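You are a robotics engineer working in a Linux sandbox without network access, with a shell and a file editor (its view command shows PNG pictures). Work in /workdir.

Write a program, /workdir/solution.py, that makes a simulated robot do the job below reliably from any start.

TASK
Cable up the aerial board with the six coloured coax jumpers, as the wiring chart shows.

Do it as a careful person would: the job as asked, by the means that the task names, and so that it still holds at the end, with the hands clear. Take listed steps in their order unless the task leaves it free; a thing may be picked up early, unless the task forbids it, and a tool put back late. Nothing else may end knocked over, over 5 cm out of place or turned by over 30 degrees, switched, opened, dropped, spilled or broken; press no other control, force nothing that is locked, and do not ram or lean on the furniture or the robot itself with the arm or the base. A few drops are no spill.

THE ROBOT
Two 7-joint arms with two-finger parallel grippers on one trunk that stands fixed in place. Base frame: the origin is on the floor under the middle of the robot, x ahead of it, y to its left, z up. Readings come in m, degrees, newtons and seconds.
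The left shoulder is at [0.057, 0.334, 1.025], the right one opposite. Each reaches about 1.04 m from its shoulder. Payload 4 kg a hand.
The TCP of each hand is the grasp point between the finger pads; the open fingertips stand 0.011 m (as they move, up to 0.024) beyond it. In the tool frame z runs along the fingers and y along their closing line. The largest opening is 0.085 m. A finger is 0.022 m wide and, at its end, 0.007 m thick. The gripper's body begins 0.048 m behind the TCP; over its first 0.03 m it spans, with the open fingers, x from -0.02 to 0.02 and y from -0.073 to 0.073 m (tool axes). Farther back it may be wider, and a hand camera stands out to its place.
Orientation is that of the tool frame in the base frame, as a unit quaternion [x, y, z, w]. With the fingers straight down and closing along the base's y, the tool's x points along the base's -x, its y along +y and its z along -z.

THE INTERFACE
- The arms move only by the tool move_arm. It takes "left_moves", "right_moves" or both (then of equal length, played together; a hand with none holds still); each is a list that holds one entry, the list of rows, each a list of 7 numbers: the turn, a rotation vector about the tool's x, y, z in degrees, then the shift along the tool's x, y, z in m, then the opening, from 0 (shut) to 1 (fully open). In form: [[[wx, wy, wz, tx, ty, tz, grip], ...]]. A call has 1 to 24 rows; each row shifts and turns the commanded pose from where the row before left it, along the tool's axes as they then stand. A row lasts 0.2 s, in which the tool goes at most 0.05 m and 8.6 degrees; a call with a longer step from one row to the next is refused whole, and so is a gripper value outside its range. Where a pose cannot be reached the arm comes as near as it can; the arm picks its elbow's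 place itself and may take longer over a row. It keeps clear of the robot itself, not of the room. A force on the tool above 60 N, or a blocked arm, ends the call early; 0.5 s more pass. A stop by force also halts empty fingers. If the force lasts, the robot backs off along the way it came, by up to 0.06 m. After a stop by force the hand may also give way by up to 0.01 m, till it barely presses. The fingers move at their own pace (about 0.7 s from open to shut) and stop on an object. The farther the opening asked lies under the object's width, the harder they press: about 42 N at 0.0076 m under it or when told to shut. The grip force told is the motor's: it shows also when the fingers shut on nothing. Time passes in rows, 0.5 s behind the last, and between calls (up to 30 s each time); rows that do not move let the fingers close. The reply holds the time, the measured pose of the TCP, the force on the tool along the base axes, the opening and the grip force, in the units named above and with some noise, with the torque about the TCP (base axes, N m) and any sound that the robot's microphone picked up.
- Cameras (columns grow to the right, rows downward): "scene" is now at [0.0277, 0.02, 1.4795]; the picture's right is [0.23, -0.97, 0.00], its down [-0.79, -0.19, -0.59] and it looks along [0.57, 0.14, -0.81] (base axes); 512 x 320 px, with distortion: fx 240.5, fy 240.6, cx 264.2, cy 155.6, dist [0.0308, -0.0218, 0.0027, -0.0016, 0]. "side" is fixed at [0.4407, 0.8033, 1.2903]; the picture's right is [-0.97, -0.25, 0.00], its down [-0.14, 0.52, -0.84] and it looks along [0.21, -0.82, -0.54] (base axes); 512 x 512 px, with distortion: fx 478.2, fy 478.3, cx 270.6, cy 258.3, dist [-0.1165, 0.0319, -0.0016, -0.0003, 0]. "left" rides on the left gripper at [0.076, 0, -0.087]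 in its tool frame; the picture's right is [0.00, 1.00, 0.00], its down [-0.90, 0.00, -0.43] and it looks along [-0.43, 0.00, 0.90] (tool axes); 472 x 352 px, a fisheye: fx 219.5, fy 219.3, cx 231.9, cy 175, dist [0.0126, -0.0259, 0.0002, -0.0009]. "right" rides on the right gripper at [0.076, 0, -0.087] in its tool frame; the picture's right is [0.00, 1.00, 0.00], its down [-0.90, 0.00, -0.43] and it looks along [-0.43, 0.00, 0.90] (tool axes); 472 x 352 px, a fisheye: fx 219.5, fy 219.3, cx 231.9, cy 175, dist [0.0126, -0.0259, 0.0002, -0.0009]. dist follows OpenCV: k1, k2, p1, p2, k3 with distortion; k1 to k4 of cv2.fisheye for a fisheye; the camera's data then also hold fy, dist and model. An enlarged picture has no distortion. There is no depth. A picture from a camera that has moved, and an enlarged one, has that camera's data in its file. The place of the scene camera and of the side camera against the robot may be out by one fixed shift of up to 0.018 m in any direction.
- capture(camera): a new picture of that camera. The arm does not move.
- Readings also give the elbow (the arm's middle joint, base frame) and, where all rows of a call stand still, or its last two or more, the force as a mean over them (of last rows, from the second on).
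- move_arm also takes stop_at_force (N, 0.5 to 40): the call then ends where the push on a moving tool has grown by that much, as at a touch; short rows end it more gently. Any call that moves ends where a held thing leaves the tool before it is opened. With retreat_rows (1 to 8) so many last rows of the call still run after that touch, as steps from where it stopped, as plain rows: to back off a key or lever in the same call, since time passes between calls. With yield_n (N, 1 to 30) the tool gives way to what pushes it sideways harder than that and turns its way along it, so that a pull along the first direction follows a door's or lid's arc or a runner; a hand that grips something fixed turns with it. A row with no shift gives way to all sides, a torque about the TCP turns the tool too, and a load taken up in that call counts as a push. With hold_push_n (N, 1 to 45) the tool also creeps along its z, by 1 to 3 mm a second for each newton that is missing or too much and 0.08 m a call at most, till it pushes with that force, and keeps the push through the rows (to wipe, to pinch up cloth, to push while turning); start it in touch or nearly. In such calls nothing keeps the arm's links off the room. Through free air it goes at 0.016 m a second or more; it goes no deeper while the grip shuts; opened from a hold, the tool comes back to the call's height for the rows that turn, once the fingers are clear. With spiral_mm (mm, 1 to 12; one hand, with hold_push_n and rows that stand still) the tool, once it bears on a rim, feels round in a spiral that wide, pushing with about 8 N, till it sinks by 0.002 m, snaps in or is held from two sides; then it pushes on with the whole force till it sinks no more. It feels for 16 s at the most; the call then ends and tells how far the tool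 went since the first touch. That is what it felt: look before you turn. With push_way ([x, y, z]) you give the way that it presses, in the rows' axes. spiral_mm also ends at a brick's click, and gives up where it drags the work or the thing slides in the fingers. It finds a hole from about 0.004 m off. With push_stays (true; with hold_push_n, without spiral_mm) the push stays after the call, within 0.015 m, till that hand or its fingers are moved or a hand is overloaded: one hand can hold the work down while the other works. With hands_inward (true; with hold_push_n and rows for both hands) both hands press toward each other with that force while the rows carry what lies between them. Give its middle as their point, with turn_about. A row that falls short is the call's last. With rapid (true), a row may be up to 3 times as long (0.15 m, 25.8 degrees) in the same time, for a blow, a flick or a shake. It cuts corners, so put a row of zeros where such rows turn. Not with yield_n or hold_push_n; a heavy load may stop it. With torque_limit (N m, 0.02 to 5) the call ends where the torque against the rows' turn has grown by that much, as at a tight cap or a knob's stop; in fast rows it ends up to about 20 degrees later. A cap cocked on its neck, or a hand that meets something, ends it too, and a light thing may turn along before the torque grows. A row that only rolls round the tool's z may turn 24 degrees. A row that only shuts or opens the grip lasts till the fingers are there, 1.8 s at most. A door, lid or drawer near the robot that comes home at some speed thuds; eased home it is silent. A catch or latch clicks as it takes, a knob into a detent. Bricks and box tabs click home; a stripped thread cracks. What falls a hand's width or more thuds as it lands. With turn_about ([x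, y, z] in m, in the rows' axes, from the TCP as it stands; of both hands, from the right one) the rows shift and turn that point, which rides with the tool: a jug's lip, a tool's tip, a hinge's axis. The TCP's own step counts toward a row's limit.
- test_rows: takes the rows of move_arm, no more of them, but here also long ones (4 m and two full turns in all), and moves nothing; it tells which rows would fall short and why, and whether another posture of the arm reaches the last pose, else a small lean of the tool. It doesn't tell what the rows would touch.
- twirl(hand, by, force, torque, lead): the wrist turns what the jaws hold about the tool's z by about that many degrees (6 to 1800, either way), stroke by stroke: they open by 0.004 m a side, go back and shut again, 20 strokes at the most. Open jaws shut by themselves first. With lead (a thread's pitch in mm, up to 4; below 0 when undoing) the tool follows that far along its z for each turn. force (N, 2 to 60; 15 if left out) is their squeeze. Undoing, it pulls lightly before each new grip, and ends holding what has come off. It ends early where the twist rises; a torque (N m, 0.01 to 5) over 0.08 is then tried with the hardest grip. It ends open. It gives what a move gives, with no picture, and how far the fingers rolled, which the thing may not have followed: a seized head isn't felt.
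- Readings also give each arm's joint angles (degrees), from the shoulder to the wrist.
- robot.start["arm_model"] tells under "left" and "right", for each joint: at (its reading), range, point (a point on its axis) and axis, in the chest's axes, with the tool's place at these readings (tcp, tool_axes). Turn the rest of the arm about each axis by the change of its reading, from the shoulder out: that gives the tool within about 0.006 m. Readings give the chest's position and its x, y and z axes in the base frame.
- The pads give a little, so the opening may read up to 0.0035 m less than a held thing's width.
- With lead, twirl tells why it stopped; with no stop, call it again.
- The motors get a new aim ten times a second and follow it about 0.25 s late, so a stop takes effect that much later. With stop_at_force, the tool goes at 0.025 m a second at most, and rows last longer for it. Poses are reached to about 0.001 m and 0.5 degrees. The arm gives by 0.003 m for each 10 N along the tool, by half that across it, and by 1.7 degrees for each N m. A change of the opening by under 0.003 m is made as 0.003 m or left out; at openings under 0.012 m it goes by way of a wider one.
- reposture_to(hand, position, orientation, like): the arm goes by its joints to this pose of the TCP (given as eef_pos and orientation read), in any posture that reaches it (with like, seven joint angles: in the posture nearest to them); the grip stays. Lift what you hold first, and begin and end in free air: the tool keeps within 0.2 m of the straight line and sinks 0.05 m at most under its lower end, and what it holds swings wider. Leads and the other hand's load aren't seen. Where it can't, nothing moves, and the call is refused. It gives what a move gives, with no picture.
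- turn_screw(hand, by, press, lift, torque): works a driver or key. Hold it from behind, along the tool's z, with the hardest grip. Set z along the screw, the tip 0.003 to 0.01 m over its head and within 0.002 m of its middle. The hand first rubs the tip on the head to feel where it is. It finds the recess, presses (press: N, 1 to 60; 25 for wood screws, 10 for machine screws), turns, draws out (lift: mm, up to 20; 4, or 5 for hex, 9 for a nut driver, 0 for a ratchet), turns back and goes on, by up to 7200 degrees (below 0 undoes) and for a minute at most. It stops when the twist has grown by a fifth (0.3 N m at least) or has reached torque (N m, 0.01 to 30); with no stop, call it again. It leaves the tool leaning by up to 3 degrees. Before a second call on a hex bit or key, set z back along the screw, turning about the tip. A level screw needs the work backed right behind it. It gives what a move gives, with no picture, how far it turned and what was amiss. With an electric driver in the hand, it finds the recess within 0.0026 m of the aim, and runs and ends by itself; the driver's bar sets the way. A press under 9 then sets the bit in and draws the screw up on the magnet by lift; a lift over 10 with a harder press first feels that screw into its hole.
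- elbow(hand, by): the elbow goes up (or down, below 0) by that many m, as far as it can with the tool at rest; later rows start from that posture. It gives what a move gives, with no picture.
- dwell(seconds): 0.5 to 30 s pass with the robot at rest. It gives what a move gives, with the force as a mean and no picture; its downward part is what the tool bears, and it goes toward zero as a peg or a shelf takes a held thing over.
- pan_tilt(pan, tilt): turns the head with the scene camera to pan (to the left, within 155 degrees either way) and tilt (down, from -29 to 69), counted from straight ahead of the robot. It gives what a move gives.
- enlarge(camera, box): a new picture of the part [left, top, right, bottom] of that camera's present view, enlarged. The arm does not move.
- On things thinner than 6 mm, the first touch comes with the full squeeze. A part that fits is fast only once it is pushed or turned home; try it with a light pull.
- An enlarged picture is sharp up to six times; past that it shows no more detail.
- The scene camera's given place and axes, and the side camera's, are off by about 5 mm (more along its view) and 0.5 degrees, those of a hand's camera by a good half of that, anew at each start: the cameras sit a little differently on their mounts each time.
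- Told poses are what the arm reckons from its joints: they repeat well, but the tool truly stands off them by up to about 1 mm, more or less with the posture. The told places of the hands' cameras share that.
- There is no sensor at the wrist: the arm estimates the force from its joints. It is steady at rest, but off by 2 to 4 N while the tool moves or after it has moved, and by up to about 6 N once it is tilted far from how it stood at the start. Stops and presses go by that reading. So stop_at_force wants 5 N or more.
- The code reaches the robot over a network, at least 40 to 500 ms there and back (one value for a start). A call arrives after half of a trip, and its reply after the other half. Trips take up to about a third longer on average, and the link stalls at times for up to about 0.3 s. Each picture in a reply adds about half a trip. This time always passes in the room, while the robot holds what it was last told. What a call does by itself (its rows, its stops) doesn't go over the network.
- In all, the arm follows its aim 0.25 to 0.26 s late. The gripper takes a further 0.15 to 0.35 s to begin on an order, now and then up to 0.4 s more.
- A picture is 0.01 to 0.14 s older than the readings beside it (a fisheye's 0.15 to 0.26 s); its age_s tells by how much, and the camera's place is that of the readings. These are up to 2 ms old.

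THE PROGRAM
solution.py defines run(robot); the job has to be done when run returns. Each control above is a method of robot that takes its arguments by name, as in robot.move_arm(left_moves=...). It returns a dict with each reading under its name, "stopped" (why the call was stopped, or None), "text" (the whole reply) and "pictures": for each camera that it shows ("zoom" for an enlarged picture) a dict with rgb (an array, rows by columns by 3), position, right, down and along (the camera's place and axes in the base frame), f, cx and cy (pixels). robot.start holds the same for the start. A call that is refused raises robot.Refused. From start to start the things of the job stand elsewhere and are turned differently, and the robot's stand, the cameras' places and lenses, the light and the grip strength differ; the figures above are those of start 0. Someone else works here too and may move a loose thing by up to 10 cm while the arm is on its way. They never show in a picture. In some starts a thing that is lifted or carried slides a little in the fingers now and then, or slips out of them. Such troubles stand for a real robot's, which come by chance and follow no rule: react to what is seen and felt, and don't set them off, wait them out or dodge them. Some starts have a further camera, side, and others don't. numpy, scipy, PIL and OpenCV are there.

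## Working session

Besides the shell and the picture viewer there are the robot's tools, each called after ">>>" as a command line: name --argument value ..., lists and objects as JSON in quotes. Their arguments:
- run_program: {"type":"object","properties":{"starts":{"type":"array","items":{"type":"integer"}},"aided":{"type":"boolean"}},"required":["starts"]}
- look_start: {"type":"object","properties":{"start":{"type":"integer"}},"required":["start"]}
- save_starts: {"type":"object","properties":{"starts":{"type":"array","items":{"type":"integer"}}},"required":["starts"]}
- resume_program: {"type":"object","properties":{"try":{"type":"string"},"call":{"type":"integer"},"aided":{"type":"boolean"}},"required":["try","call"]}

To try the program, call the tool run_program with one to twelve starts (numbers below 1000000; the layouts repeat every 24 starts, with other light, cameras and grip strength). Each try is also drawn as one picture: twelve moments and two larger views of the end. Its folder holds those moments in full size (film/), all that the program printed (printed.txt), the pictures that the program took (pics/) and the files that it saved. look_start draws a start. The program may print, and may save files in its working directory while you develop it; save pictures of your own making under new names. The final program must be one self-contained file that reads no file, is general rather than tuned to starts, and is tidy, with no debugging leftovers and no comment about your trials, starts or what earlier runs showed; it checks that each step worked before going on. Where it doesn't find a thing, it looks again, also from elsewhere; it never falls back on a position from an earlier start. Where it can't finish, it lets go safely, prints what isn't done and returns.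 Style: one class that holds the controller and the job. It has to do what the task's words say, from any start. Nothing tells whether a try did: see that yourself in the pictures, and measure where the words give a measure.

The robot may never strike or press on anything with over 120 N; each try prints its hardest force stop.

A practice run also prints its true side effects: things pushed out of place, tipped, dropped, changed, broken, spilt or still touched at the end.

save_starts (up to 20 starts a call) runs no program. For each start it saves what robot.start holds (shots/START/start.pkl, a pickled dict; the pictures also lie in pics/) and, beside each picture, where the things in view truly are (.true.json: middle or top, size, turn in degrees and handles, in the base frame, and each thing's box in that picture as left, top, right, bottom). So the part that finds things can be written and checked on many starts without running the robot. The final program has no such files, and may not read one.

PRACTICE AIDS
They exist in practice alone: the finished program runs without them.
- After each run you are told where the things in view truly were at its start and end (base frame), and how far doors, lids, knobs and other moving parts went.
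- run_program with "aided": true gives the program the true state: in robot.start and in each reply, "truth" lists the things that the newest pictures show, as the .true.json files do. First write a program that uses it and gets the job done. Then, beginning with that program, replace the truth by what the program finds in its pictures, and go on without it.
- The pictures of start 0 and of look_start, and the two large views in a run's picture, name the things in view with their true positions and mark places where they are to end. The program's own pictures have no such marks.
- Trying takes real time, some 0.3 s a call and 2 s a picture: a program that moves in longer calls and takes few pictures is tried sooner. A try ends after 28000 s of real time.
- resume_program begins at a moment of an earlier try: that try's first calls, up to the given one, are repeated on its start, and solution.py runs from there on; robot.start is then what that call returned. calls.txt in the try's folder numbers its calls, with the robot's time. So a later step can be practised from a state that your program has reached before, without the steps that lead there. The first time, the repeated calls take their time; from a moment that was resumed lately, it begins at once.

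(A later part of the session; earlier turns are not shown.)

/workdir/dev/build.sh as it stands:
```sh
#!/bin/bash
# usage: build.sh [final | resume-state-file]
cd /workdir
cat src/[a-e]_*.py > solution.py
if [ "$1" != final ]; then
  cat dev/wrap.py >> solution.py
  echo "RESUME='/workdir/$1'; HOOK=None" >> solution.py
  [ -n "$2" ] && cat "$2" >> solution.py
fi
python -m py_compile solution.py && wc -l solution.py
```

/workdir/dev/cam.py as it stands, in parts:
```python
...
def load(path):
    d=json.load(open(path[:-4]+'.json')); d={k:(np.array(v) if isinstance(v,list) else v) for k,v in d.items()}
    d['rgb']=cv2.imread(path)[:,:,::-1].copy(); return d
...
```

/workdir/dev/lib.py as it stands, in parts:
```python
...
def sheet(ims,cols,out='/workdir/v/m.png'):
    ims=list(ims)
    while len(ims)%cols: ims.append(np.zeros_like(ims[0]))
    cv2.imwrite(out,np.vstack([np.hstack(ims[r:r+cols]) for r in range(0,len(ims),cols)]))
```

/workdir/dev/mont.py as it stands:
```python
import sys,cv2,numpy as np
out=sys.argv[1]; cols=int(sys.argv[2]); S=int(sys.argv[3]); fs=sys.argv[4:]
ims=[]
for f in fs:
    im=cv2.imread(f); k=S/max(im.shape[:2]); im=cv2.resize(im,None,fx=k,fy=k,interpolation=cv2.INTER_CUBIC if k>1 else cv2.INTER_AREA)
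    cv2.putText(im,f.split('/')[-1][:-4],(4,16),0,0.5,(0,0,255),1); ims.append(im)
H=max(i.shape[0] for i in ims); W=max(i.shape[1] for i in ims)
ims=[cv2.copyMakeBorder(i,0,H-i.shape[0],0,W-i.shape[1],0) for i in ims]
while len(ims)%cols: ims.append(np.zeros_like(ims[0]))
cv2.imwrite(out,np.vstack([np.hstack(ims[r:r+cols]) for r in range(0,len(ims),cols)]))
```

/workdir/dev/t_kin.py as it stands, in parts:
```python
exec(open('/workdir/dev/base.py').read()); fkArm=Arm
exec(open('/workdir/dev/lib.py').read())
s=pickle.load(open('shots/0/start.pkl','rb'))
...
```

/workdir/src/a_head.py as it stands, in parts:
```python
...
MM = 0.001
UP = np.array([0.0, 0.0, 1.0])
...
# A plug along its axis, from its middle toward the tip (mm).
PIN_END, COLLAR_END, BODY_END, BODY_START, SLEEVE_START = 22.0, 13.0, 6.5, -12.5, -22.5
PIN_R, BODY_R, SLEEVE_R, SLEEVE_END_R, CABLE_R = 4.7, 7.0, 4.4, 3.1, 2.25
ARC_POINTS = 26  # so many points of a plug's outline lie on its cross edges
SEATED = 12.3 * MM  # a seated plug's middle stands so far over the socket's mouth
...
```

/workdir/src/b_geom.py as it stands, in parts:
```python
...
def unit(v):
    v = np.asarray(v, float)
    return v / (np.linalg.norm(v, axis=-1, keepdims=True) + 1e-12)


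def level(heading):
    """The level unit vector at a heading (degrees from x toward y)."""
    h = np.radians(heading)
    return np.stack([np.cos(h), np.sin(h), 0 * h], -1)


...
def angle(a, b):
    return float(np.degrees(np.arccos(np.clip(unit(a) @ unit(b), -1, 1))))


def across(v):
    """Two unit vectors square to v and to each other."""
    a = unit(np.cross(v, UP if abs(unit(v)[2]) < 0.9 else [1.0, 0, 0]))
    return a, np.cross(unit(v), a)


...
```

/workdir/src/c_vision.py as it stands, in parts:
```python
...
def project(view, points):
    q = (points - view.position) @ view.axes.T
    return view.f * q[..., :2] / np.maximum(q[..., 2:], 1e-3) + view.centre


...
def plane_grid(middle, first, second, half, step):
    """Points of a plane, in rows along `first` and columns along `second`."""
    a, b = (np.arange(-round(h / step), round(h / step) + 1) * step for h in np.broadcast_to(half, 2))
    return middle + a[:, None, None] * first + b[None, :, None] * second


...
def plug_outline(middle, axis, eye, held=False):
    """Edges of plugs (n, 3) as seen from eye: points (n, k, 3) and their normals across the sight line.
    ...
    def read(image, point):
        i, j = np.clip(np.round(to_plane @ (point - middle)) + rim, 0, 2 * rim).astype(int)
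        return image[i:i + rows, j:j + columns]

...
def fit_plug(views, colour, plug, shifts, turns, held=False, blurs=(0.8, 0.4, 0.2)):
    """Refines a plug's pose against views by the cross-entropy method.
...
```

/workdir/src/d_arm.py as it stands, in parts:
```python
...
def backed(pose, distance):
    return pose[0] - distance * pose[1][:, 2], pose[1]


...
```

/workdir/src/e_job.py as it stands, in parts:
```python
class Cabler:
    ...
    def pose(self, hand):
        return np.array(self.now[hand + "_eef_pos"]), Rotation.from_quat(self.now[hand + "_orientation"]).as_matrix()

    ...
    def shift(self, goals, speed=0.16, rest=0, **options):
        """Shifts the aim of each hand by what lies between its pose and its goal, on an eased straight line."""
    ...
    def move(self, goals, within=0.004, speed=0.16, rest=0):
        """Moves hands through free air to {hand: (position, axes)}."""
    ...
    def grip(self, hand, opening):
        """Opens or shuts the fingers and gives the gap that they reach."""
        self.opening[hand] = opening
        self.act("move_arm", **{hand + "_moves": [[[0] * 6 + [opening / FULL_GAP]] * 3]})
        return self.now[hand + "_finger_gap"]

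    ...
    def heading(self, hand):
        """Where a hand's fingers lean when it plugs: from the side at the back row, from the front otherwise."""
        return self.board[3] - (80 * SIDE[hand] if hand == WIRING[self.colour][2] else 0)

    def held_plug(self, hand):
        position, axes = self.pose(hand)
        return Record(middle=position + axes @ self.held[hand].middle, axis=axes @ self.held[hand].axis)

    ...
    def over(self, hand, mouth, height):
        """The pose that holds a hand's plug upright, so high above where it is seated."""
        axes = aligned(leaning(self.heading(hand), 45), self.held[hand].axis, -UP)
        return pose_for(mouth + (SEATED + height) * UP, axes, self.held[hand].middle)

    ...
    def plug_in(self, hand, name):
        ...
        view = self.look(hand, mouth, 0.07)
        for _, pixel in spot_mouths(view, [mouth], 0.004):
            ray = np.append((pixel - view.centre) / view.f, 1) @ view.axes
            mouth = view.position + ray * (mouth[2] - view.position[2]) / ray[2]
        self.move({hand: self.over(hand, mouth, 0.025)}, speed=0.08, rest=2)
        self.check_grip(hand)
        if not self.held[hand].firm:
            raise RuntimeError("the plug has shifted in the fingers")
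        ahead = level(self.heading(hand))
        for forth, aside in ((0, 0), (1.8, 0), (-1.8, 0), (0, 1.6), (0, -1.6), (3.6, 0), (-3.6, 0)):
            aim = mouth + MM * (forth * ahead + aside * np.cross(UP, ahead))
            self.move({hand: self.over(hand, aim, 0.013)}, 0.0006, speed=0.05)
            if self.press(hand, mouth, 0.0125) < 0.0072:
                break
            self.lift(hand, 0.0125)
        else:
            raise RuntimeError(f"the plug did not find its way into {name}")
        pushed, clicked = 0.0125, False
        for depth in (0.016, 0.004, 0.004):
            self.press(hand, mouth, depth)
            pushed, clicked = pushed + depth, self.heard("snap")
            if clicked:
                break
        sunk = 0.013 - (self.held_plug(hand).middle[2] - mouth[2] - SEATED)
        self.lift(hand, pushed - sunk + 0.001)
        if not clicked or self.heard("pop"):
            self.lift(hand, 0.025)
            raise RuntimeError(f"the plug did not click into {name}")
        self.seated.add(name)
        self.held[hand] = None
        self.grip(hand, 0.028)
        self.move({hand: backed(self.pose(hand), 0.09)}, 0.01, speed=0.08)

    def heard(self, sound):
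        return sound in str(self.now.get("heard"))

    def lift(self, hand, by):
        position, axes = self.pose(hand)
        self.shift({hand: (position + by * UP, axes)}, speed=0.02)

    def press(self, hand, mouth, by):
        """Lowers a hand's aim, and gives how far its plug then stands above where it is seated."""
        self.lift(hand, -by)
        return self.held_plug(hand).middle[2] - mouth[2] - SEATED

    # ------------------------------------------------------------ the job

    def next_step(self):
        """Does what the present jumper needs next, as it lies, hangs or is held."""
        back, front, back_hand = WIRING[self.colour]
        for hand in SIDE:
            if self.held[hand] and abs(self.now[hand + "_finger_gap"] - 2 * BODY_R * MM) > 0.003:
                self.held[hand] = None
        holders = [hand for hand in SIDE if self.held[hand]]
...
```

```bash
cd /workdir; cut -c1-200 runs/013_start4/log.txt | grep -v "   move" ; python dev/mont.py v/m.png 5 300 runs/013_start4/o_*.jpg
```

```text
1 4    reposture left [0.47 0.42 1.12] [-26.  15. -20.  76.   5.  90.  97.] [-26.  16. -19.  75.   5.  90.  98.]
2 6    reposture right [ 0.47 -0.42  1.12] [-26.  15. -20.  76.   5.  90.  97.] [-25.  15. -17.  75.   4.  90.  98.]
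11 15    reposture left [0.532 0.029 0.906] [ 30.  31. -20. 103.  56.  39.  92.] [ 29.  32. -20. 103.  57.  38.  92.]
14 21    reposture left [0.623 0.068 0.946] [  4.  35. -18.  87. -16.  38.  53.] [  3.  35. -20.  87. -14.  38.  53.]
17 32    reposture left [0.644 0.1   0.935] [  12.   46.   -9.   58.   -5.   72. -107.] [  12.   46.   -8.   59.   -6.   72. -106.]
20 36    reposture left [0.611 0.152 0.89 ] [ -7.  40. -11.  93. -44.  45. -74.] [ -7.  41. -10.  93. -44.  45. -74.]
24 43    reposture left [0.47 0.42 1.12] [-26.  15. -20.  76.   5.  90. -83.] [-26.  16. -18.  75.   5.  90. -82.]
25 47    reposture right [0.531 0.028 0.906] [ 37.  35. -18.  95.  53.  43.  92.] [ 36.  36. -19.  95.  53.  43.  92.]
28 53    reposture right [ 0.621 -0.007  0.947] [ 11.  37. -17.  83. -12.  38.  44.] [ 11.  37. -18.  83. -12.  38.  46.]
31 63    reposture right [ 0.645 -0.043  0.936] [  18.   50.   -9.   52.   -5.   74. -112.] [  17.   49.   -8.   52.   -5.   74. -111.]
34 68    reposture right [ 0.612 -0.095  0.889] [ -0.  41. -10.  92. -45.  42. -79.] [ -0.  41. -10.  92. -46.  42. -78.]
38 74    reposture right [ 0.47 -0.42  1.12] [-26.  15. -20.  76.   5.  90. -83.] [-26.  16. -19.  76.   5.  90. -82.]
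38 74 board [0.6196 0.0425 0.7912 2.3818] {'scene': array([ 1.3, -7.4, -4.3,  5.2,  2.6,  1.7]), 'left': array([ 0.6,  0.8,  5.8, -0.5, -1.4,  1.5]), 'right': array([ 2.3, -1.4,  3.4,  2.3,  1.1,  0.2
38 74 board [0.6196 0.0425 0.7912 2.4049] {'scene': array([ 2.1, -7.5, -4.3,  5.1,  1.8,  1.5]), 'left': array([ 0.6,  0.9,  5.9, -0.3, -1.3,  1.3]), 'right': array([ 2.2, -1.4,  3.4,  2.3,  1.5, -0.2
38 74 fixtures [(array([0.701 , 0.5   , 0.7405]), 90, array([0.074, 0.145, 0.047]))]
38 74 == step blue {'left': None, 'right': None} 0
38 74 pick_up
42 74   lying [0.8164 0.1964 0.7475] 98 0.51 err [-1.6  0.4  0.5] tilt 90
42 74   lying [0.8638 0.2029 0.7475] 98 0.49 err [-2.2 -0.1  0.5] tilt 90
43 74   lying [0.8641 0.2029 0.7475] 98 0.52 err [-1.9 -0.1  0.5] tilt 90
43 74   lying [0.8169 0.1962 0.7475] 98 0.47 err [-1.1  0.2  0.5] tilt 90
44 74   grasp left 2.0 [0.8117 0.2078 0.77  ] z [ 0.1792 -0.3618 -0.9149] y [-0.9811 -0.1341 -0.1392] x [ 0.0723 -0.9226  0.379 ] D 0.697
46 92    reposture left [0.803 0.226 1.   ] [ -5.  52. -13.  41. -13.  68.  87.] [ -6.  53. -14.  40. -12.  68.  87.]
48 95   lying [0.8173 0.1956 0.7475] 98 0.42 err [-0.7 -0.4  0.5] tilt 90
48 95   grasp left 2.2 [0.8125 0.207  0.77  ] z [ 0.1804 -0.3612 -0.9149] y [-0.9807 -0.1373 -0.1392] x [ 0.0754 -0.9223  0.379 ] D 0.697
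53 106 == step blue {'left': False, 'right': None} 0
53 106 take_hanging right
54 108    reposture left [0.613 0.047 1.182] [ -3.  25. -21.  68. -30.  64.  63.] [ -4.  26. -22.  67. -30.  64.  63.]
56 119    reposture right [ 0.469 -0.007  1.047] [ 32.  17. -34. 108.  65.  54.  80.] [ 31.  18. -35. 107.  66.  54.  80.]
58 121   hanging [ 0.6887 -0.0468  0.9403] [-0.0938  0.1834 -0.9786] 12 0.59 err [27.7 -2.8 -9.7] tilt 10
60 124   hanging [ 0.6715 -0.0408  0.9486] [-0.104   0.1403 -0.9846] 10 0.7 err [ 6.5  1.2 -2.4] tilt 9
62 126   hanging [ 0.6659 -0.0419  0.9497] [ 0.0047  0.1655 -0.9862] 10 0.68 err [ 2.9  1.1 -0.3] tilt 10
64 128   hanging [ 0.6691 -0.042   0.9478] [-0.0138  0.1642 -0.9863] 9 0.74 err [ 6.1  1.  -2.2] tilt 10
65 128   hanging [ 0.6691 -0.0419  0.9479] [-0.0086  0.164  -0.9864] 9 0.76 err [ 6.1  1.1 -2.1] tilt 10
69 135   held right [ 8.8  0.8 14.1] ang 44.4 True score 0.48 tilt 10 err [0.6 0.  0.2] tilt 11
69 135 == step blue {'left': False, 'right': True} 0
69 135 hand_over left
73 144 == step blue {'left': None, 'right': True} 0
73 144 take_hanging left
75 154    reposture left [0.595 0.157 1.047] [-12.  29. -13.  85. -43.  64. -82.] [-13.  30. -12.  85. -43.  64. -81.]
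77 156   hanging [0.6352 0.0347 0.9887] [-0.0205  0.1355 -0.9906] 8 0.54 err [ 0.2 -2.3 -0.3] tilt 7
79 158   hanging [0.6351 0.0332 0.9864] [-0.046   0.2273 -0.9727] 13 0.63 err [ 0.1 -3.8 -2.6] tilt 7
81 161   hanging [0.6352 0.0343 0.9874] [-0.0316  0.1795 -0.9832] 11 0.62 err [ 0.2 -2.7 -1.6] tilt 7
84 165   held left [ 7.7  0.2 23.9] ang 46.0 True score 0.45 tilt 12 err [ 0.6 -1.4 -0.3] tilt 7
84 165 == step blue {'left': True, 'right': True} 0
84 165 carry_to_board
87 172 plug_in left FLATS 1
91 175   held left [ 7.8 -0.1 22.4] ang 43.0 True score 0.32 tilt 3 err [ 0.5 -0.8  0.5] tilt 4
95 180   press 0.0125 left 7.4 [-3.2, -0.3, 8.3] mouth [ 0.6 -0.8  0. ] off [-0.2  0.1]
100 186   press 0.0125 left 7.5 [-4.4, -0.1, 8.1] mouth [ 0.6 -0.8  0. ] off [-0. -1.]
105 193   press 0.0125 left 9.5 [-4.0, -1.1, 10.9] mouth [ 0.6 -0.8  0. ] off [0.2 1.6]
110 199   press 0.0125 left 9.5 [-5.7, 1.6, 12.1] mouth [ 0.6 -0.8  0. ] off [ 2.1 -0.5]
115 205   press 0.0125 left 8.7 [-1.0, -4.0, 7.1] mouth [ 0.6 -0.8  0. ] off [ 0.3 -1.8]
120 211   press 0.0125 left 7.3 [-4.5, 0.9, 7.7] mouth [ 0.6 -0.8  0. ] off [ 0.8 -2.3]
123 215   press 0.0125 left 9.6 [-4.6, 0.3, 11.2] mouth [ 0.6 -0.8  0. ] off [-0.1  3.7]
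124 217 Traceback (most recent call last):
  File "solution.py", line 1062, in run
    try: HOOK(C) if HOOK else C.run()
                              ~~~~~^^
  File "solution.py", line 974, in run
    self.next_step()
    ~~~~~~~~~~~~~~^^
  File "solution.py", line 1024, in g
    r=f(self,*a,**k)
  File "solution.py", line 965, in next_step
    self.plug_in(back_hand, back)
    ~~~~~~~~~~~~^^^^^^^^^^^^^^^^^
  File "solution.py", line 1024, in g
    r=f(self,*a,**k)
  File "solution.py", line 916, in plug_in
    raise RuntimeError(f"the plug did not find its way into {name}")
RuntimeError: the plug did not find its way into FLATS 1

124 217 end: calls 124 clock 216.6 seated 0
```

View /workdir/v/m.png

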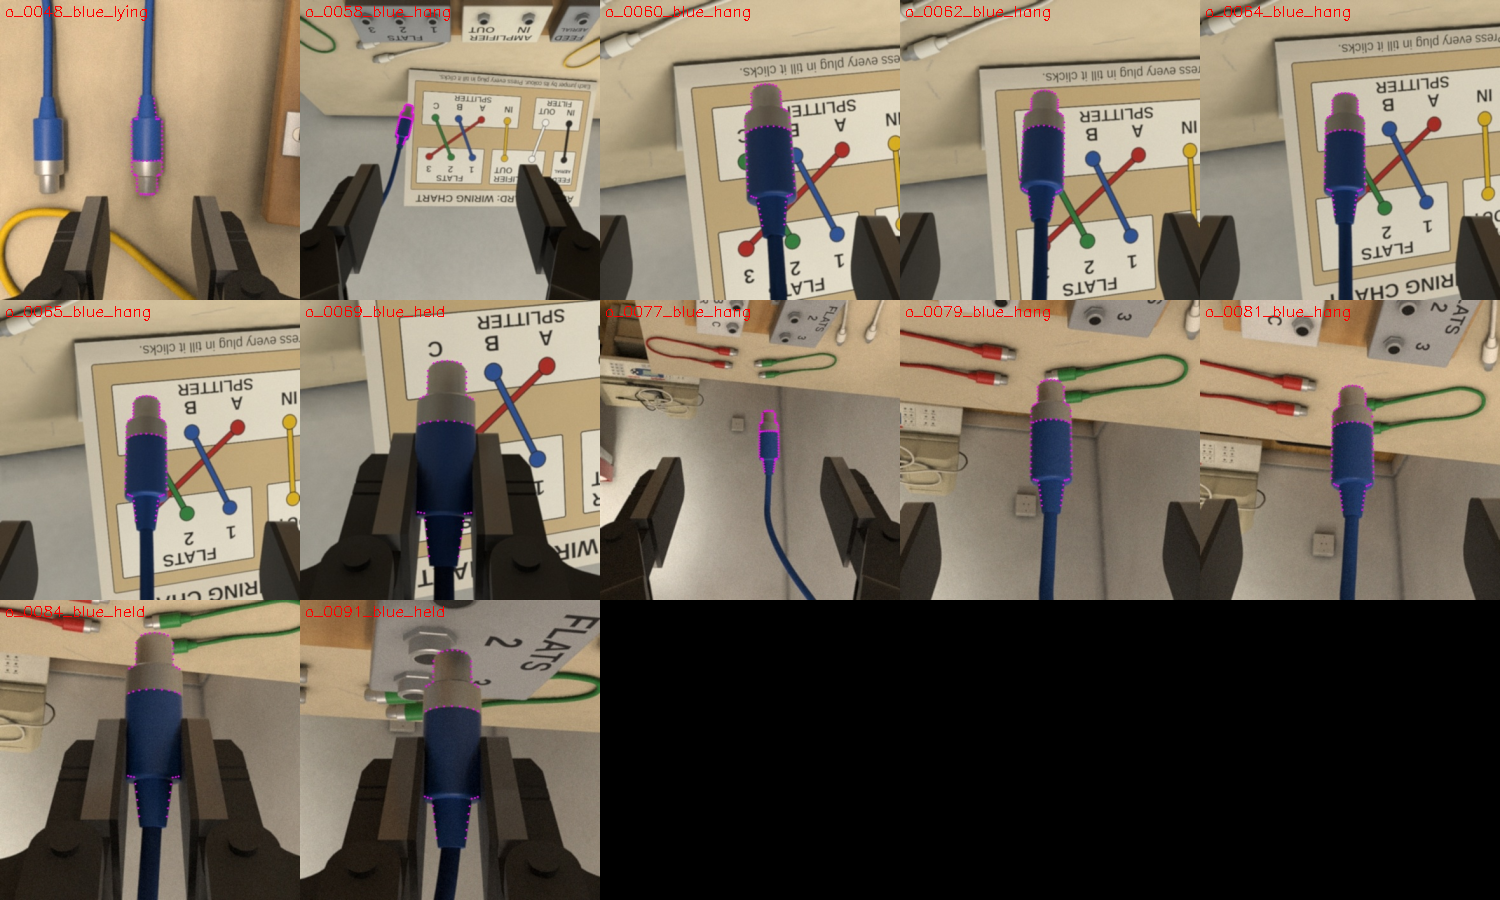

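```bash
cd /workdir && cat >> dev/lib.py <<'EOF'
def loadp(f):
    d=pickle.load(open(f,'rb')); d['view']=Record(**d['view']); return Record(**d)
EOF
cat > dev/t_prof.py <<'EOF'
exec(open('/workdir/dev/lib.py').read())
ims=[]
for n in (65,81,69,84):
    d=loadp('runs/013_start4/v_%04d.pkl'%n); v=d.view; held=n in (69,84)
    c=min([t[0] for t in d.truth],key=lambda c:np.linalg.norm(c-d.point))
    sight=unit(c-v.position); a,b=across(sight)
    ax={65:[0,.165,-.986],81:[-.03,.12,-.99],69:[0,.165,-.986],84:[-.03,.12,-.99]}[n]
    p=fit_plug([v],'blue',Record(middle=c,axis=unit(ax)),[MM*a,MM*b],[0.03*sight],held,(0.8,0.4,0.2,0.1))
    side=unit(np.cross(p.axis,sight))
    g=plane_grid(p.middle,-p.axis,side,(0.027,0.010),0.00005)
    im=cv2.remap(v.rgb,project(v,g).astype(np.float32),None,cv2.INTER_CUBIC)[:,:,::-1].copy()
    im=(255*(im/255.)**0.7).astype(np.uint8)
    P,N=plug_outline(p.middle[None],p.axis[None],v.position,False); P=P[0]
    nrm=np.cross(p.axis,side); r=P-v.position; Q=v.position+r*((p.middle-v.position)@nrm/(r@nrm))[:,None]-p.middle
    for q in Q: cv2.circle(im,(int(q@side/5e-5+200),int(-q@p.axis/5e-5+540)),2,(255,0,255),-1)
    for s in range(-26,27,2): cv2.putText(im,str(s),(0,540-s*20+4),0,0.4,(0,0,255),1)
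    ims.append(im); print(n,p.score,(p.middle-c)*1000,angle(p.axis,sight))
sheet(ims,4)
EOF
python dev/t_prof.py
```

```text
65 0.6480122804641724 [0.15  0.568 0.573] 71.36082460872827
81 0.5480481386184692 [-0.328 -0.176  0.155] 64.72709305169938
69 0.4736810624599457 [ 0.076 -0.023  0.41 ] 79.31002025263676
84 0.409423291683197 [ 0.277 -0.156  0.475] 73.03457939310081
```

View /workdir/v/m.png

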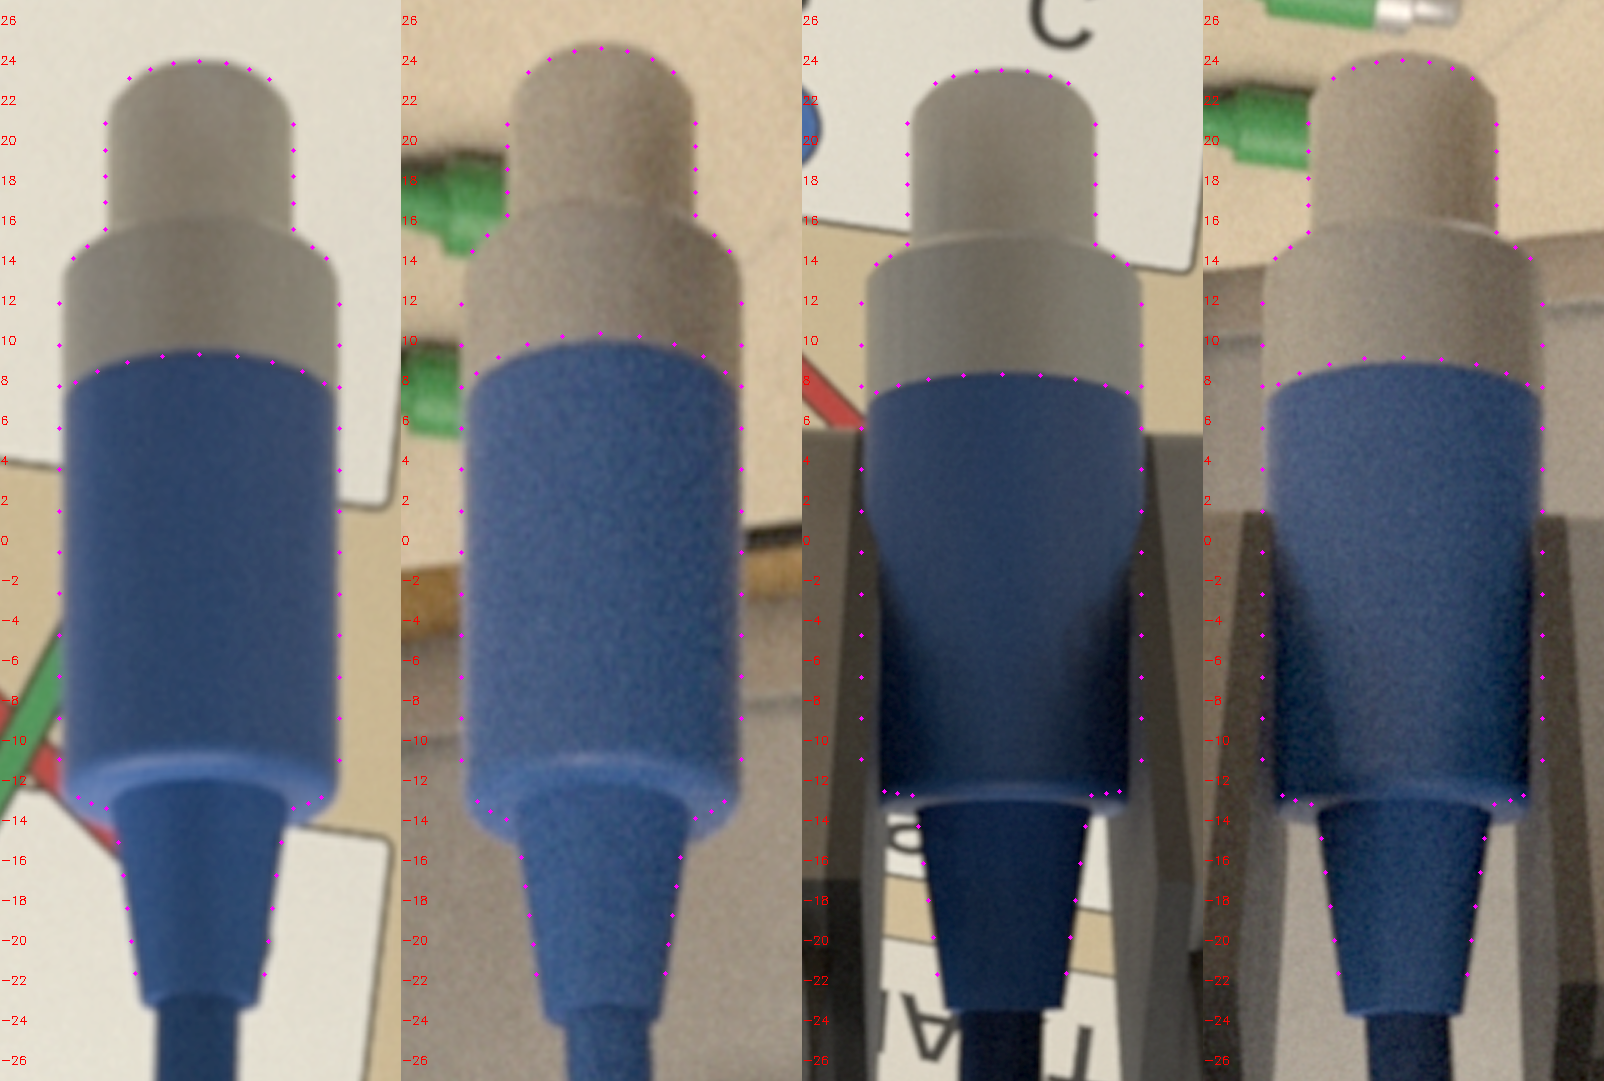

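```bash
cd /workdir && python - <<'EOF'
p='src/a_head.py'; s=open(p).read()
s=s.replace("22.0, 13.0, 6.5, -12.5, -22.5","22.0, 13.0, 6.5, -13.2, -23.3").replace("PIN_R, BODY_R, SLEEVE_R, SLEEVE_END_R, CABLE_R = 4.7, 7.0, 4.4, 3.1, 2.25","PIN_R, BODY_R, SLEEVE_R, SLEEVE_END_R = 4.6, 6.88, 4.3, 2.9")
open(p,'w').write(s)
p='src/e_job.py'; s=open(p).read()
a=s.index("        ahead = level(self.heading(hand))\n        for forth"); b=s.index("    # ------------------------------------------------------------ the job")
s=s[:a]+'''        ahead = level(self.heading(hand))
        for forth, aside in ((0, 0), (2, 0), (-2, 0), (0, 1.8), (0, -1.8), (4, 0), (-4, 0)):
            aim = mouth + MM * (forth * ahead + aside * np.cross(UP, ahead))
            self.move({hand: self.over(hand, aim, 0.013)}, 0.0007, speed=0.05)
            if self.press_home(hand, mouth):
                break
        else:
            raise RuntimeError(f"the plug did not click into {name}")
        self.seated.add(name)
        self.held[hand] = None
        self.grip(hand, 0.028)
        self.move({hand: backed(self.pose(hand), 0.09)}, 0.01, speed=0.08)

    def press_home(self, hand, mouth):
        """Presses in stages, harder only while the plug sinks. True if it clicks and bears a light pull.

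        The arm is a spring, so the push grows with how far its aim lies below the hand.
        """
        start, pushed = self.pose(hand)[0][2], 0.0
        for stage, highest in ((0.0125, 0.009), (0.005, 0.0077), (0.011, 0.006), (0.004, 0.005), (0.004, 0.0)):
            height = self.press(hand, mouth, stage)
            pushed += stage
            if self.heard("snap"):
                self.lift(hand, pushed - (start - self.pose(hand)[0][2]) + 0.001)
                if not self.heard("pop"):
                    return True
                pushed = start - self.pose(hand)[0][2]
                break
            if height > highest:
                break
        self.lift(hand, pushed)
        return False

    def heard(self, sound):
        return sound in str(self.now.get("heard"))

    def lift(self, hand, by):
        position, axes = self.pose(hand)
        self.shift({hand: (position + by * UP, axes)}, speed=0.02)

    def press(self, hand, mouth, by):
        """Lowers a hand's aim, and gives how far its plug then stands above where it is seated."""
        self.lift(hand, -by)
        return self.held_plug(hand).middle[2] - mouth[2] - SEATED

'''+s[b:]
open(p,'w').write(s)
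EOF
ls runs/013_start4/s_*; grep "   move" runs/013_start4/log.txt | sed -n '3,45p' | cut -c1-150; dev/build.sh runs/013_start4/s_0084.pkl
```

```text
runs/013_start4/s_0038.pkl
runs/013_start4/s_0053.pkl
runs/013_start4/s_0069.pkl
runs/013_start4/s_0073.pkl
runs/013_start4/s_0084.pkl
45 83    move left 3 [0.47, 0.4204, 1.1201] [-26.  16. -18.  75.   5.  90. -82.] [0.3, -0.3, -0.4] 0.028
47 95    move left 8 [0.8029, 0.2263, 0.8151] [ -5.  67. -13.  40. -10.  62.  88.] [-1.2, -1.1, -0.6] 0.028
49 97    move left 2 [0.8097, 0.213, 0.7838] [ -3.  71. -13.  38. -10.  61.  87.] [-1.0, -1.6, 0.5] 0.028
50 98    move left 1 [0.8122, 0.2068, 0.7699] [ -3.  72. -13.  37. -10.  60.  88.] [-1.4, -1.8, 1.0] 0.028
51 100    move left 3 [0.8122, 0.2069, 0.7702] [ -3.  72. -13.  38. -10.  60.  88.] [-1.7, -1.8, 0.8] 0.0136
52 102    move left 3 [0.805, 0.2211, 0.8068] [ -4.  68. -14.  40. -10.  62.  88.] [0.1, -2.1, -2.2] 0.0136
53 106    move left 17 [0.8064, 0.222, 1.1806] [ -7.  42. -17.  36. -13.  69.  87.] [-0.1, -1.9, -1.5] 0.0136
55 110    move right 3 [0.4699, -0.4202, 1.1201] [-26.  16. -19.  75.   5.  90. -82.] [1.2, 1.4, 0.3] 0.0604
57 121    move right 4 [0.5085, -0.0047, 1.0373] [ 29.  21. -33. 105.  68.  51.  82.] [-0.4, 0.6, 4.0] 0.0604
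59 124    move right 8 [0.654, -0.0582, 0.9886] [  8.  32. -32.  96.  64.  30.  97.] [-1.9, 1.0, 4.2] 0.06
61 126    move right 3 [0.6367, -0.0487, 0.9971] [ 10.  30. -33.  96.  62.  34.  99.] [1.7, -0.2, 3.0] 0.0604
63 128    move right 4 [0.6273, -0.0508, 0.9951] [ 20.  26. -20. 104.  78.  25.  77.] [0.7, 0.3, 2.6] 0.0604
66 132    move right 5 [0.6577, -0.0458, 0.9633] [ 20.  32. -18. 100.  81.  24.  77.] [-1.6, 0.0, 3.4] 0.06
67 133    move right 1 [0.6578, -0.0447, 0.9657] [ 20.  32. -18. 100.  82.  23.  76.] [-0.8, 0.6, 2.0] 0.0604
68 135    move right 3 [0.658, -0.0447, 0.966] [ 20.  32. -18. 100.  82.  23.  76.] [-0.7, 0.5, 2.0] 0.0136
70 138    move left 8 [0.6603, 0.116, 1.1523] [-10.  32. -22.  62. -31.  68.  70.] [-0.9, -2.9, -0.5] 0.0136
70 138    move right 8 [0.5998, -0.002, 1.0919] [ 20.  29. -36.  76.  48.  62. 117.] [0.4, 0.5, 1.5] 0.0136
71 140    move left 5 [0.6441, 0.0912, 1.0623] [-11.  33. -24.  79. -34.  52.  79.] [-2.0, -1.1, 1.1] 0.0136
71 140    move right 5 [0.5989, -0.0028, 1.1522] [ 21.  28. -37.  66.  45.  70. 123.] [-0.6, -1.5, 1.0] 0.0136
72 142    move left 3 [0.6442, 0.0917, 1.0624] [-11.  33. -24.  79. -34.  53.  79.] [-1.0, -1.5, 0.5] 0.0604
73 144    move left 4 [0.6094, 0.1854, 1.0928] [-24.  27. -25.  82. -36.  62.  86.] [-1.6, -2.3, -0.3] 0.0604
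74 145    move left 3 [0.6097, 0.1855, 1.0932] [-24.  27. -25.  82. -36.  62.  86.] [-1.6, -2.6, -1.3] 0.0604
76 156    move left 4 [0.6042, 0.1183, 1.0372] [ -8.  31. -13.  84. -43.  60. -84.] [-1.0, -2.6, -0.7] 0.0604
78 158    move left 4 [0.6278, 0.0662, 1.0397] [  4.  34.  -8.  73. -34.  62. -99.] [-2.3, -2.0, -0.6] 0.0604
80 161    move left 3 [0.6288, 0.0606, 1.0392] [   9.   34.   -5.   68.  -28.   65. -106.] [-0.4, -1.7, -0.3] 0.0604
82 163    move left 4 [0.6336, 0.0413, 1.0069] [   9.   37.   -7.   72.  -31.   59. -102.] [-1.2, -1.8, 0.2] 0.0604
83 165    move left 3 [0.6337, 0.0415, 1.0068] [   9.   37.   -7.   72.  -31.   59. -102.] [-1.1, -1.7, 0.2] 0.014
85 167    move left 4 [0.6671, 0.0457, 1.0583] [  0.  39. -12.  67. -40.  63. -96.] [-0.8, -3.5, -2.5] 0.0136
85 167    move right 4 [0.5621, -0.0017, 1.1232] [ 25.  21. -33.  87.  56.  57. 105.] [2.3, -0.4, 1.3] 0.0136
86 169    move left 7 [0.6991, -0.0089, 1.0258] [   7.   46.  -11.   59.  -39.   60. -100.] [-1.7, -2.4, -1.5] 0.0136
86 169    move right 7 [0.5938, -0.0559, 1.0394] [ 20.  23. -28. 100.  66.  42.  95.] [0.2, 1.6, 3.3] 0.0136
87 172    move left 9 [0.6975, -0.008, 0.8853] [  5.  55. -14.  68. -44.  46. -86.] [-1.6, -1.5, -1.2] 0.0136
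87 172    move right 9 [0.5933, -0.0561, 0.9199] [ 26.  33. -19. 110.  92.  35.  65.] [0.5, 0.4, 3.7] 0.0136
88 173    move left 3 [0.6988, -0.009, 0.8855] [  4.  56. -15.  68. -44.  46. -85.] [-1.8, -1.9, -1.8] 0.0136
90 175    move left 5 [0.6994, -0.0093, 0.8507] [  4.  58. -16.  69. -45.  43. -82.] [-2.1, -2.4, 0.2] 0.0136
92 177    move left 2 [0.6998, -0.0108, 0.8388] [  7.  59. -12.  67. -43.  44. -86.] [-1.7, -2.7, 0.1] 0.0136
93 178    move left 1 [0.7007, -0.012, 0.8378] [  7.  59. -12.  67. -43.  44. -85.] [-2.8, -1.9, -1.1] 0.0136
94 179    move left 1 [0.6994, -0.0116, 0.8385] [  6.  59. -13.  68. -43.  43. -85.] [-1.3, -2.5, 0.1] 0.0136
95 180    move left 4 [0.6998, -0.0113, 0.8326] [  6.  59. -13.  68. -44.  43. -84.] [-3.2, -0.3, 8.3] 0.0136
96 182    move left 4 [0.6995, -0.012, 0.8383] [  7.  59. -13.  68. -43.  43. -85.] [-0.3, -1.6, -0.4] 0.0136
97 183    move left 1 [0.7008, -0.0135, 0.8385] [  7.  59. -13.  68. -43.  43. -85.] [-1.2, -0.8, -1.5] 0.0136
98 184    move left 1 [0.7007, -0.0137, 0.8387] [  7.  59. -12.  67. -43.  44. -86.] [-0.7, -1.2, 0.1] 0.0136
99 185    move left 1 [0.6996, -0.0122, 0.8373] [  7.  59. -12.  67. -43.  44. -85.] [-1.1, -3.6, -2.1] 0.0136
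1073 solution.py
```

>>> resume_program --try "013_start4" --call 84 --aided true

```text
start 4: the program ran to its end; ended at 336 s after 105 calls; force stops 0; side effects: yellow jumper a is still touched; yellow jumper b is still touched; picture: runs/014_start4/film.png
truly, at the start (base frame, m): black coax jumper middle [0.586, 0.261, 0.743]; black coax plug middle [0.669, 0.295, 0.747], turned -76.0 degrees; black coax plug middle [0.675, 0.247, 0.747], turned 94.0 degrees; white coax jumper middle [0.807, -0.048, 0.743]; white coax plug middle [0.862, -0.119, 0.747], turned 21.0 degrees; white coax plug middle [0.817, -0.137, 0.747], turned 22.0 degrees; yellow coax jumper middle [0.837, 0.269, 0.743]; yellow coax plug middle [0.748, 0.283, 0.747], turned -117.0 degrees; yellow coax plug middle [0.769, 0.327, 0.747], turned -117.0 degrees; red coax jumper middle [0.544, -0.241, 0.743]; red coax plug middle [0.632, -0.223, 0.747], turned -92.0 degrees; red coax plug middle [0.629, -0.271, 0.747], turned -93.0 degrees; blue coax jumper middle [0.854, 0.114, 0.743]; blue coax plug middle [0.818, 0.196, 0.747], turned 12.0 degrees; blue coax plug middle [0.866, 0.203, 0.747], turned 10.0 degrees; green coax jumper middle [0.801, -0.235, 0.743]
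truly, at the end (base frame, m): black coax jumper middle [0.586, 0.261, 0.743]; black coax plug middle [0.669, 0.295, 0.747], turned -76.0 degrees; black coax plug middle [0.675, 0.247, 0.747], turned 94.0 degrees; white coax jumper middle [0.808, -0.048, 0.743]; white coax plug middle [0.862, -0.119, 0.747], turned 21.0 degrees; white coax plug middle [0.817, -0.137, 0.747], turned 22.0 degrees; yellow coax jumper middle [0.641, 0.037, 1.176]; yellow coax plug middle [0.677, 0.076, 1.115], turned 147.0 degrees; yellow coax plug middle [0.599, -0.002, 1.078], turned 166.0 degrees; red coax jumper middle [0.544, -0.241, 0.743]; red coax plug middle [0.632, -0.223, 0.747], turned -92.0 degrees; red coax plug middle [0.629, -0.271, 0.747], turned -93.0 degrees; blue coax jumper middle [0.662, -0.024, 0.885]; blue coax plug middle [0.702, -0.021, 0.804], turned 153.0 degrees; blue coax plug middle [0.624, -0.058, 0.803], turned 159.0 degrees; green coax jumper middle [0.801, -0.235, 0.743]
     ~~~~~^^
  File "solution.py", line 982, in run
    self.next_step()
    ~~~~~~~~~~~~~~^^
  File "solution.py", line 1032, in g
    r=f(self,*a,**k)
  File "solution.py", line 970, in next_step
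    self.hand_over(max(loose, key=lambda hand: self.held_plug(hand).middle[2]))
    ~~~~~~~~~~~~~~^^^^^^^^^^^^^^^^^^^^^^^^^^^^^^^^^^^^^^^^^^^^^^^^^^^^^^^^^^^^^
  File "solution.py", line 1032, in g
    r=f(self,*a,**k)
  File "solution.py", line 867, in hand_over
    self.move({keeper: (top[0] - 0.06 * UP, top[1]),
    ~~~~~~~~~^^^^^^^^^^^^^^^^^^^^^^^^^^^^^^^^^^^^^^^
               giver: pose_for(kept + 0.12 * apart, axes, self.held[giver].middle)}, speed=0.1)
               ^^^^^^^^^^^^^^^^^^^^^^^^^^^^^^^^^^^^^^^^^^^^^^^^^^^^^^^^^^^^^^^^^^^^^^^^^^^^^^^^
  File "solution.py", line 546, in move
    raise RuntimeError("a hand fell short of its goal")
RuntimeError: a hand fell short of its goal

end: calls 189 clock 335.8 seated 2
```

```bash
cd /workdir && ls runs | tail -20 && wc -l src/*.py && cat src/a_head.py src/b_geom.py
```

```text
006_start0
007_start0
008_start0
009_start0
010_start0
011_start0
012_start0
012_start1
012_start10
012_start11
012_start2
012_start3
012_start4
012_start5
012_start6
012_start7
012_start8
012_start9
013_start4
014_start4
   56 src/a_head.py
   45 src/b_geom.py
  270 src/c_vision.py
  105 src/d_arm.py
  512 src/e_job.py
  988 total
"""Cables up the aerial board with the six coloured coax jumpers.

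A jumper is picked off the table by one plug and passed from hand to hand in the air, until each
hand holds one plug upright in a firm grip. Then the plugs are pressed into their sockets.
"""
import itertools
from types import SimpleNamespace as Record

import cv2
import numpy as np
from scipy.optimize import least_squares
from scipy.spatial.transform import Rotation

MM = 0.001
UP = np.array([0.0, 0.0, 1.0])
SIDE = {"left": 1, "right": -1}
OTHER = {"left": "right", "right": "left"}

TABLE_Z = 0.740
SOCKET_HEIGHT = 0.0507
# Socket mouths in the board's frame (mm; x to the back, y to the left).
SOCKETS = {
    "FEED AERIAL": (79, 134), "AMPLIFIER IN": (79, 62), "AMPLIFIER OUT": (79, 2),
    "FLATS 1": (79, -66), "FLATS 2": (79, -110), "FLATS 3": (79, -154),
    "FILTER IN": (0, 134), "FILTER OUT": (0, 82), "SPLITTER IN": (0, 0),
    "SPLITTER A": (0, -54), "SPLITTER B": (0, -100), "SPLITTER C": (0, -146),
}
# The wiring chart: back socket, front socket, and the hand that plugs the back one. The order runs
# from the middle outward, so that this hand always has a free side to lean over.
WIRING = {
    "blue": ("FLATS 1", "SPLITTER B", "left"),
    "yellow": ("AMPLIFIER OUT", "SPLITTER IN", "left"),
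    "white": ("AMPLIFIER IN", "FILTER OUT", "left"),
    "black": ("FEED AERIAL", "FILTER IN", "left"),
    "green": ("FLATS 2", "SPLITTER C", "right"),
    "red": ("FLATS 3", "SPLITTER A", "right"),
}

# A plug along its axis, from its middle toward the tip (mm).
PIN_END, COLLAR_END, BODY_END, BODY_START, SLEEVE_START = 22.0, 13.0, 6.5, -13.2, -23.3
PIN_R, BODY_R, SLEEVE_R, SLEEVE_END_R = 4.6, 6.88, 4.3, 2.9
ARC_POINTS = 26  # so many points of a plug's outline lie on its cross edges
SEATED = 12.3 * MM  # a seated plug's middle stands so far over the socket's mouth
LEAST_FIT = {"white": 0.43, "black": 0.38, "blue": 0.28, "green": 0.28, "red": 0.28, "yellow": 0.28}

UPPER_ARM, FOREARM, HAND = 0.4208, 0.3144, 0.3095
FULL_GAP = 0.085
PAD_END = 0.0245  # the fingertips stand so far beyond the TCP when they are shut on a plug
# The grip for plugging, in the tool frame: the plug lies across the pads' corner at 45 degrees.
GRIP_MIDDLE = np.array([0.0045, 0.0, 0.02])
GRIP_AXIS = np.array([1.0, 0.0, 1.0]) / np.sqrt(2)
HALF_TURN = np.diag([-1.0, -1.0, 1.0])  # rolls the tool so that its camera changes sides

STATION = np.array([0.63, 0.0, 0.98])  # where a plug hangs when it is handed over
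ALOFT_Z = 1.0  # an empty hand clears everything on the board at this height
CARRY_Z = 1.18  # and a hanging jumper at this one


# ---------------------------------------------------------------- geometry

def unit(v):
    v = np.asarray(v, float)
    return v / (np.linalg.norm(v, axis=-1, keepdims=True) + 1e-12)


def level(heading):
    """The level unit vector at a heading (degrees from x toward y)."""
    h = np.radians(heading)
    return np.stack([np.cos(h), np.sin(h), 0 * h], -1)


def heading_of(v):
    return float(np.degrees(np.arctan2(v[1], v[0])))


def turn(axis, degrees):
    return Rotation.from_rotvec(unit(axis) * np.radians(degrees)).as_matrix()


def angle(a, b):
    return float(np.degrees(np.arccos(np.clip(unit(a) @ unit(b), -1, 1))))


def across(v):
    """Two unit vectors square to v and to each other."""
    a = unit(np.cross(v, UP if abs(unit(v)[2]) < 0.9 else [1.0, 0, 0]))
    return a, np.cross(unit(v), a)


def leaning(heading, lean):
    """Tool axes with the fingers leaning toward a heading, the camera behind and below them."""
    t = np.radians(lean)
    z = level(heading) * np.sin(t) - UP * np.cos(t)
    x = -level(heading) * np.cos(t) - UP * np.sin(t)
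    return np.column_stack([x, np.cross(z, x), z])


def socket_places(board):
    """The twelve mouths for a board at (x, y, z, heading)."""
    flat = np.column_stack([list(SOCKETS.values()), np.zeros(len(SOCKETS))]) * MM
    return board[:3] + flat @ turn(UP, board[3]).T
```

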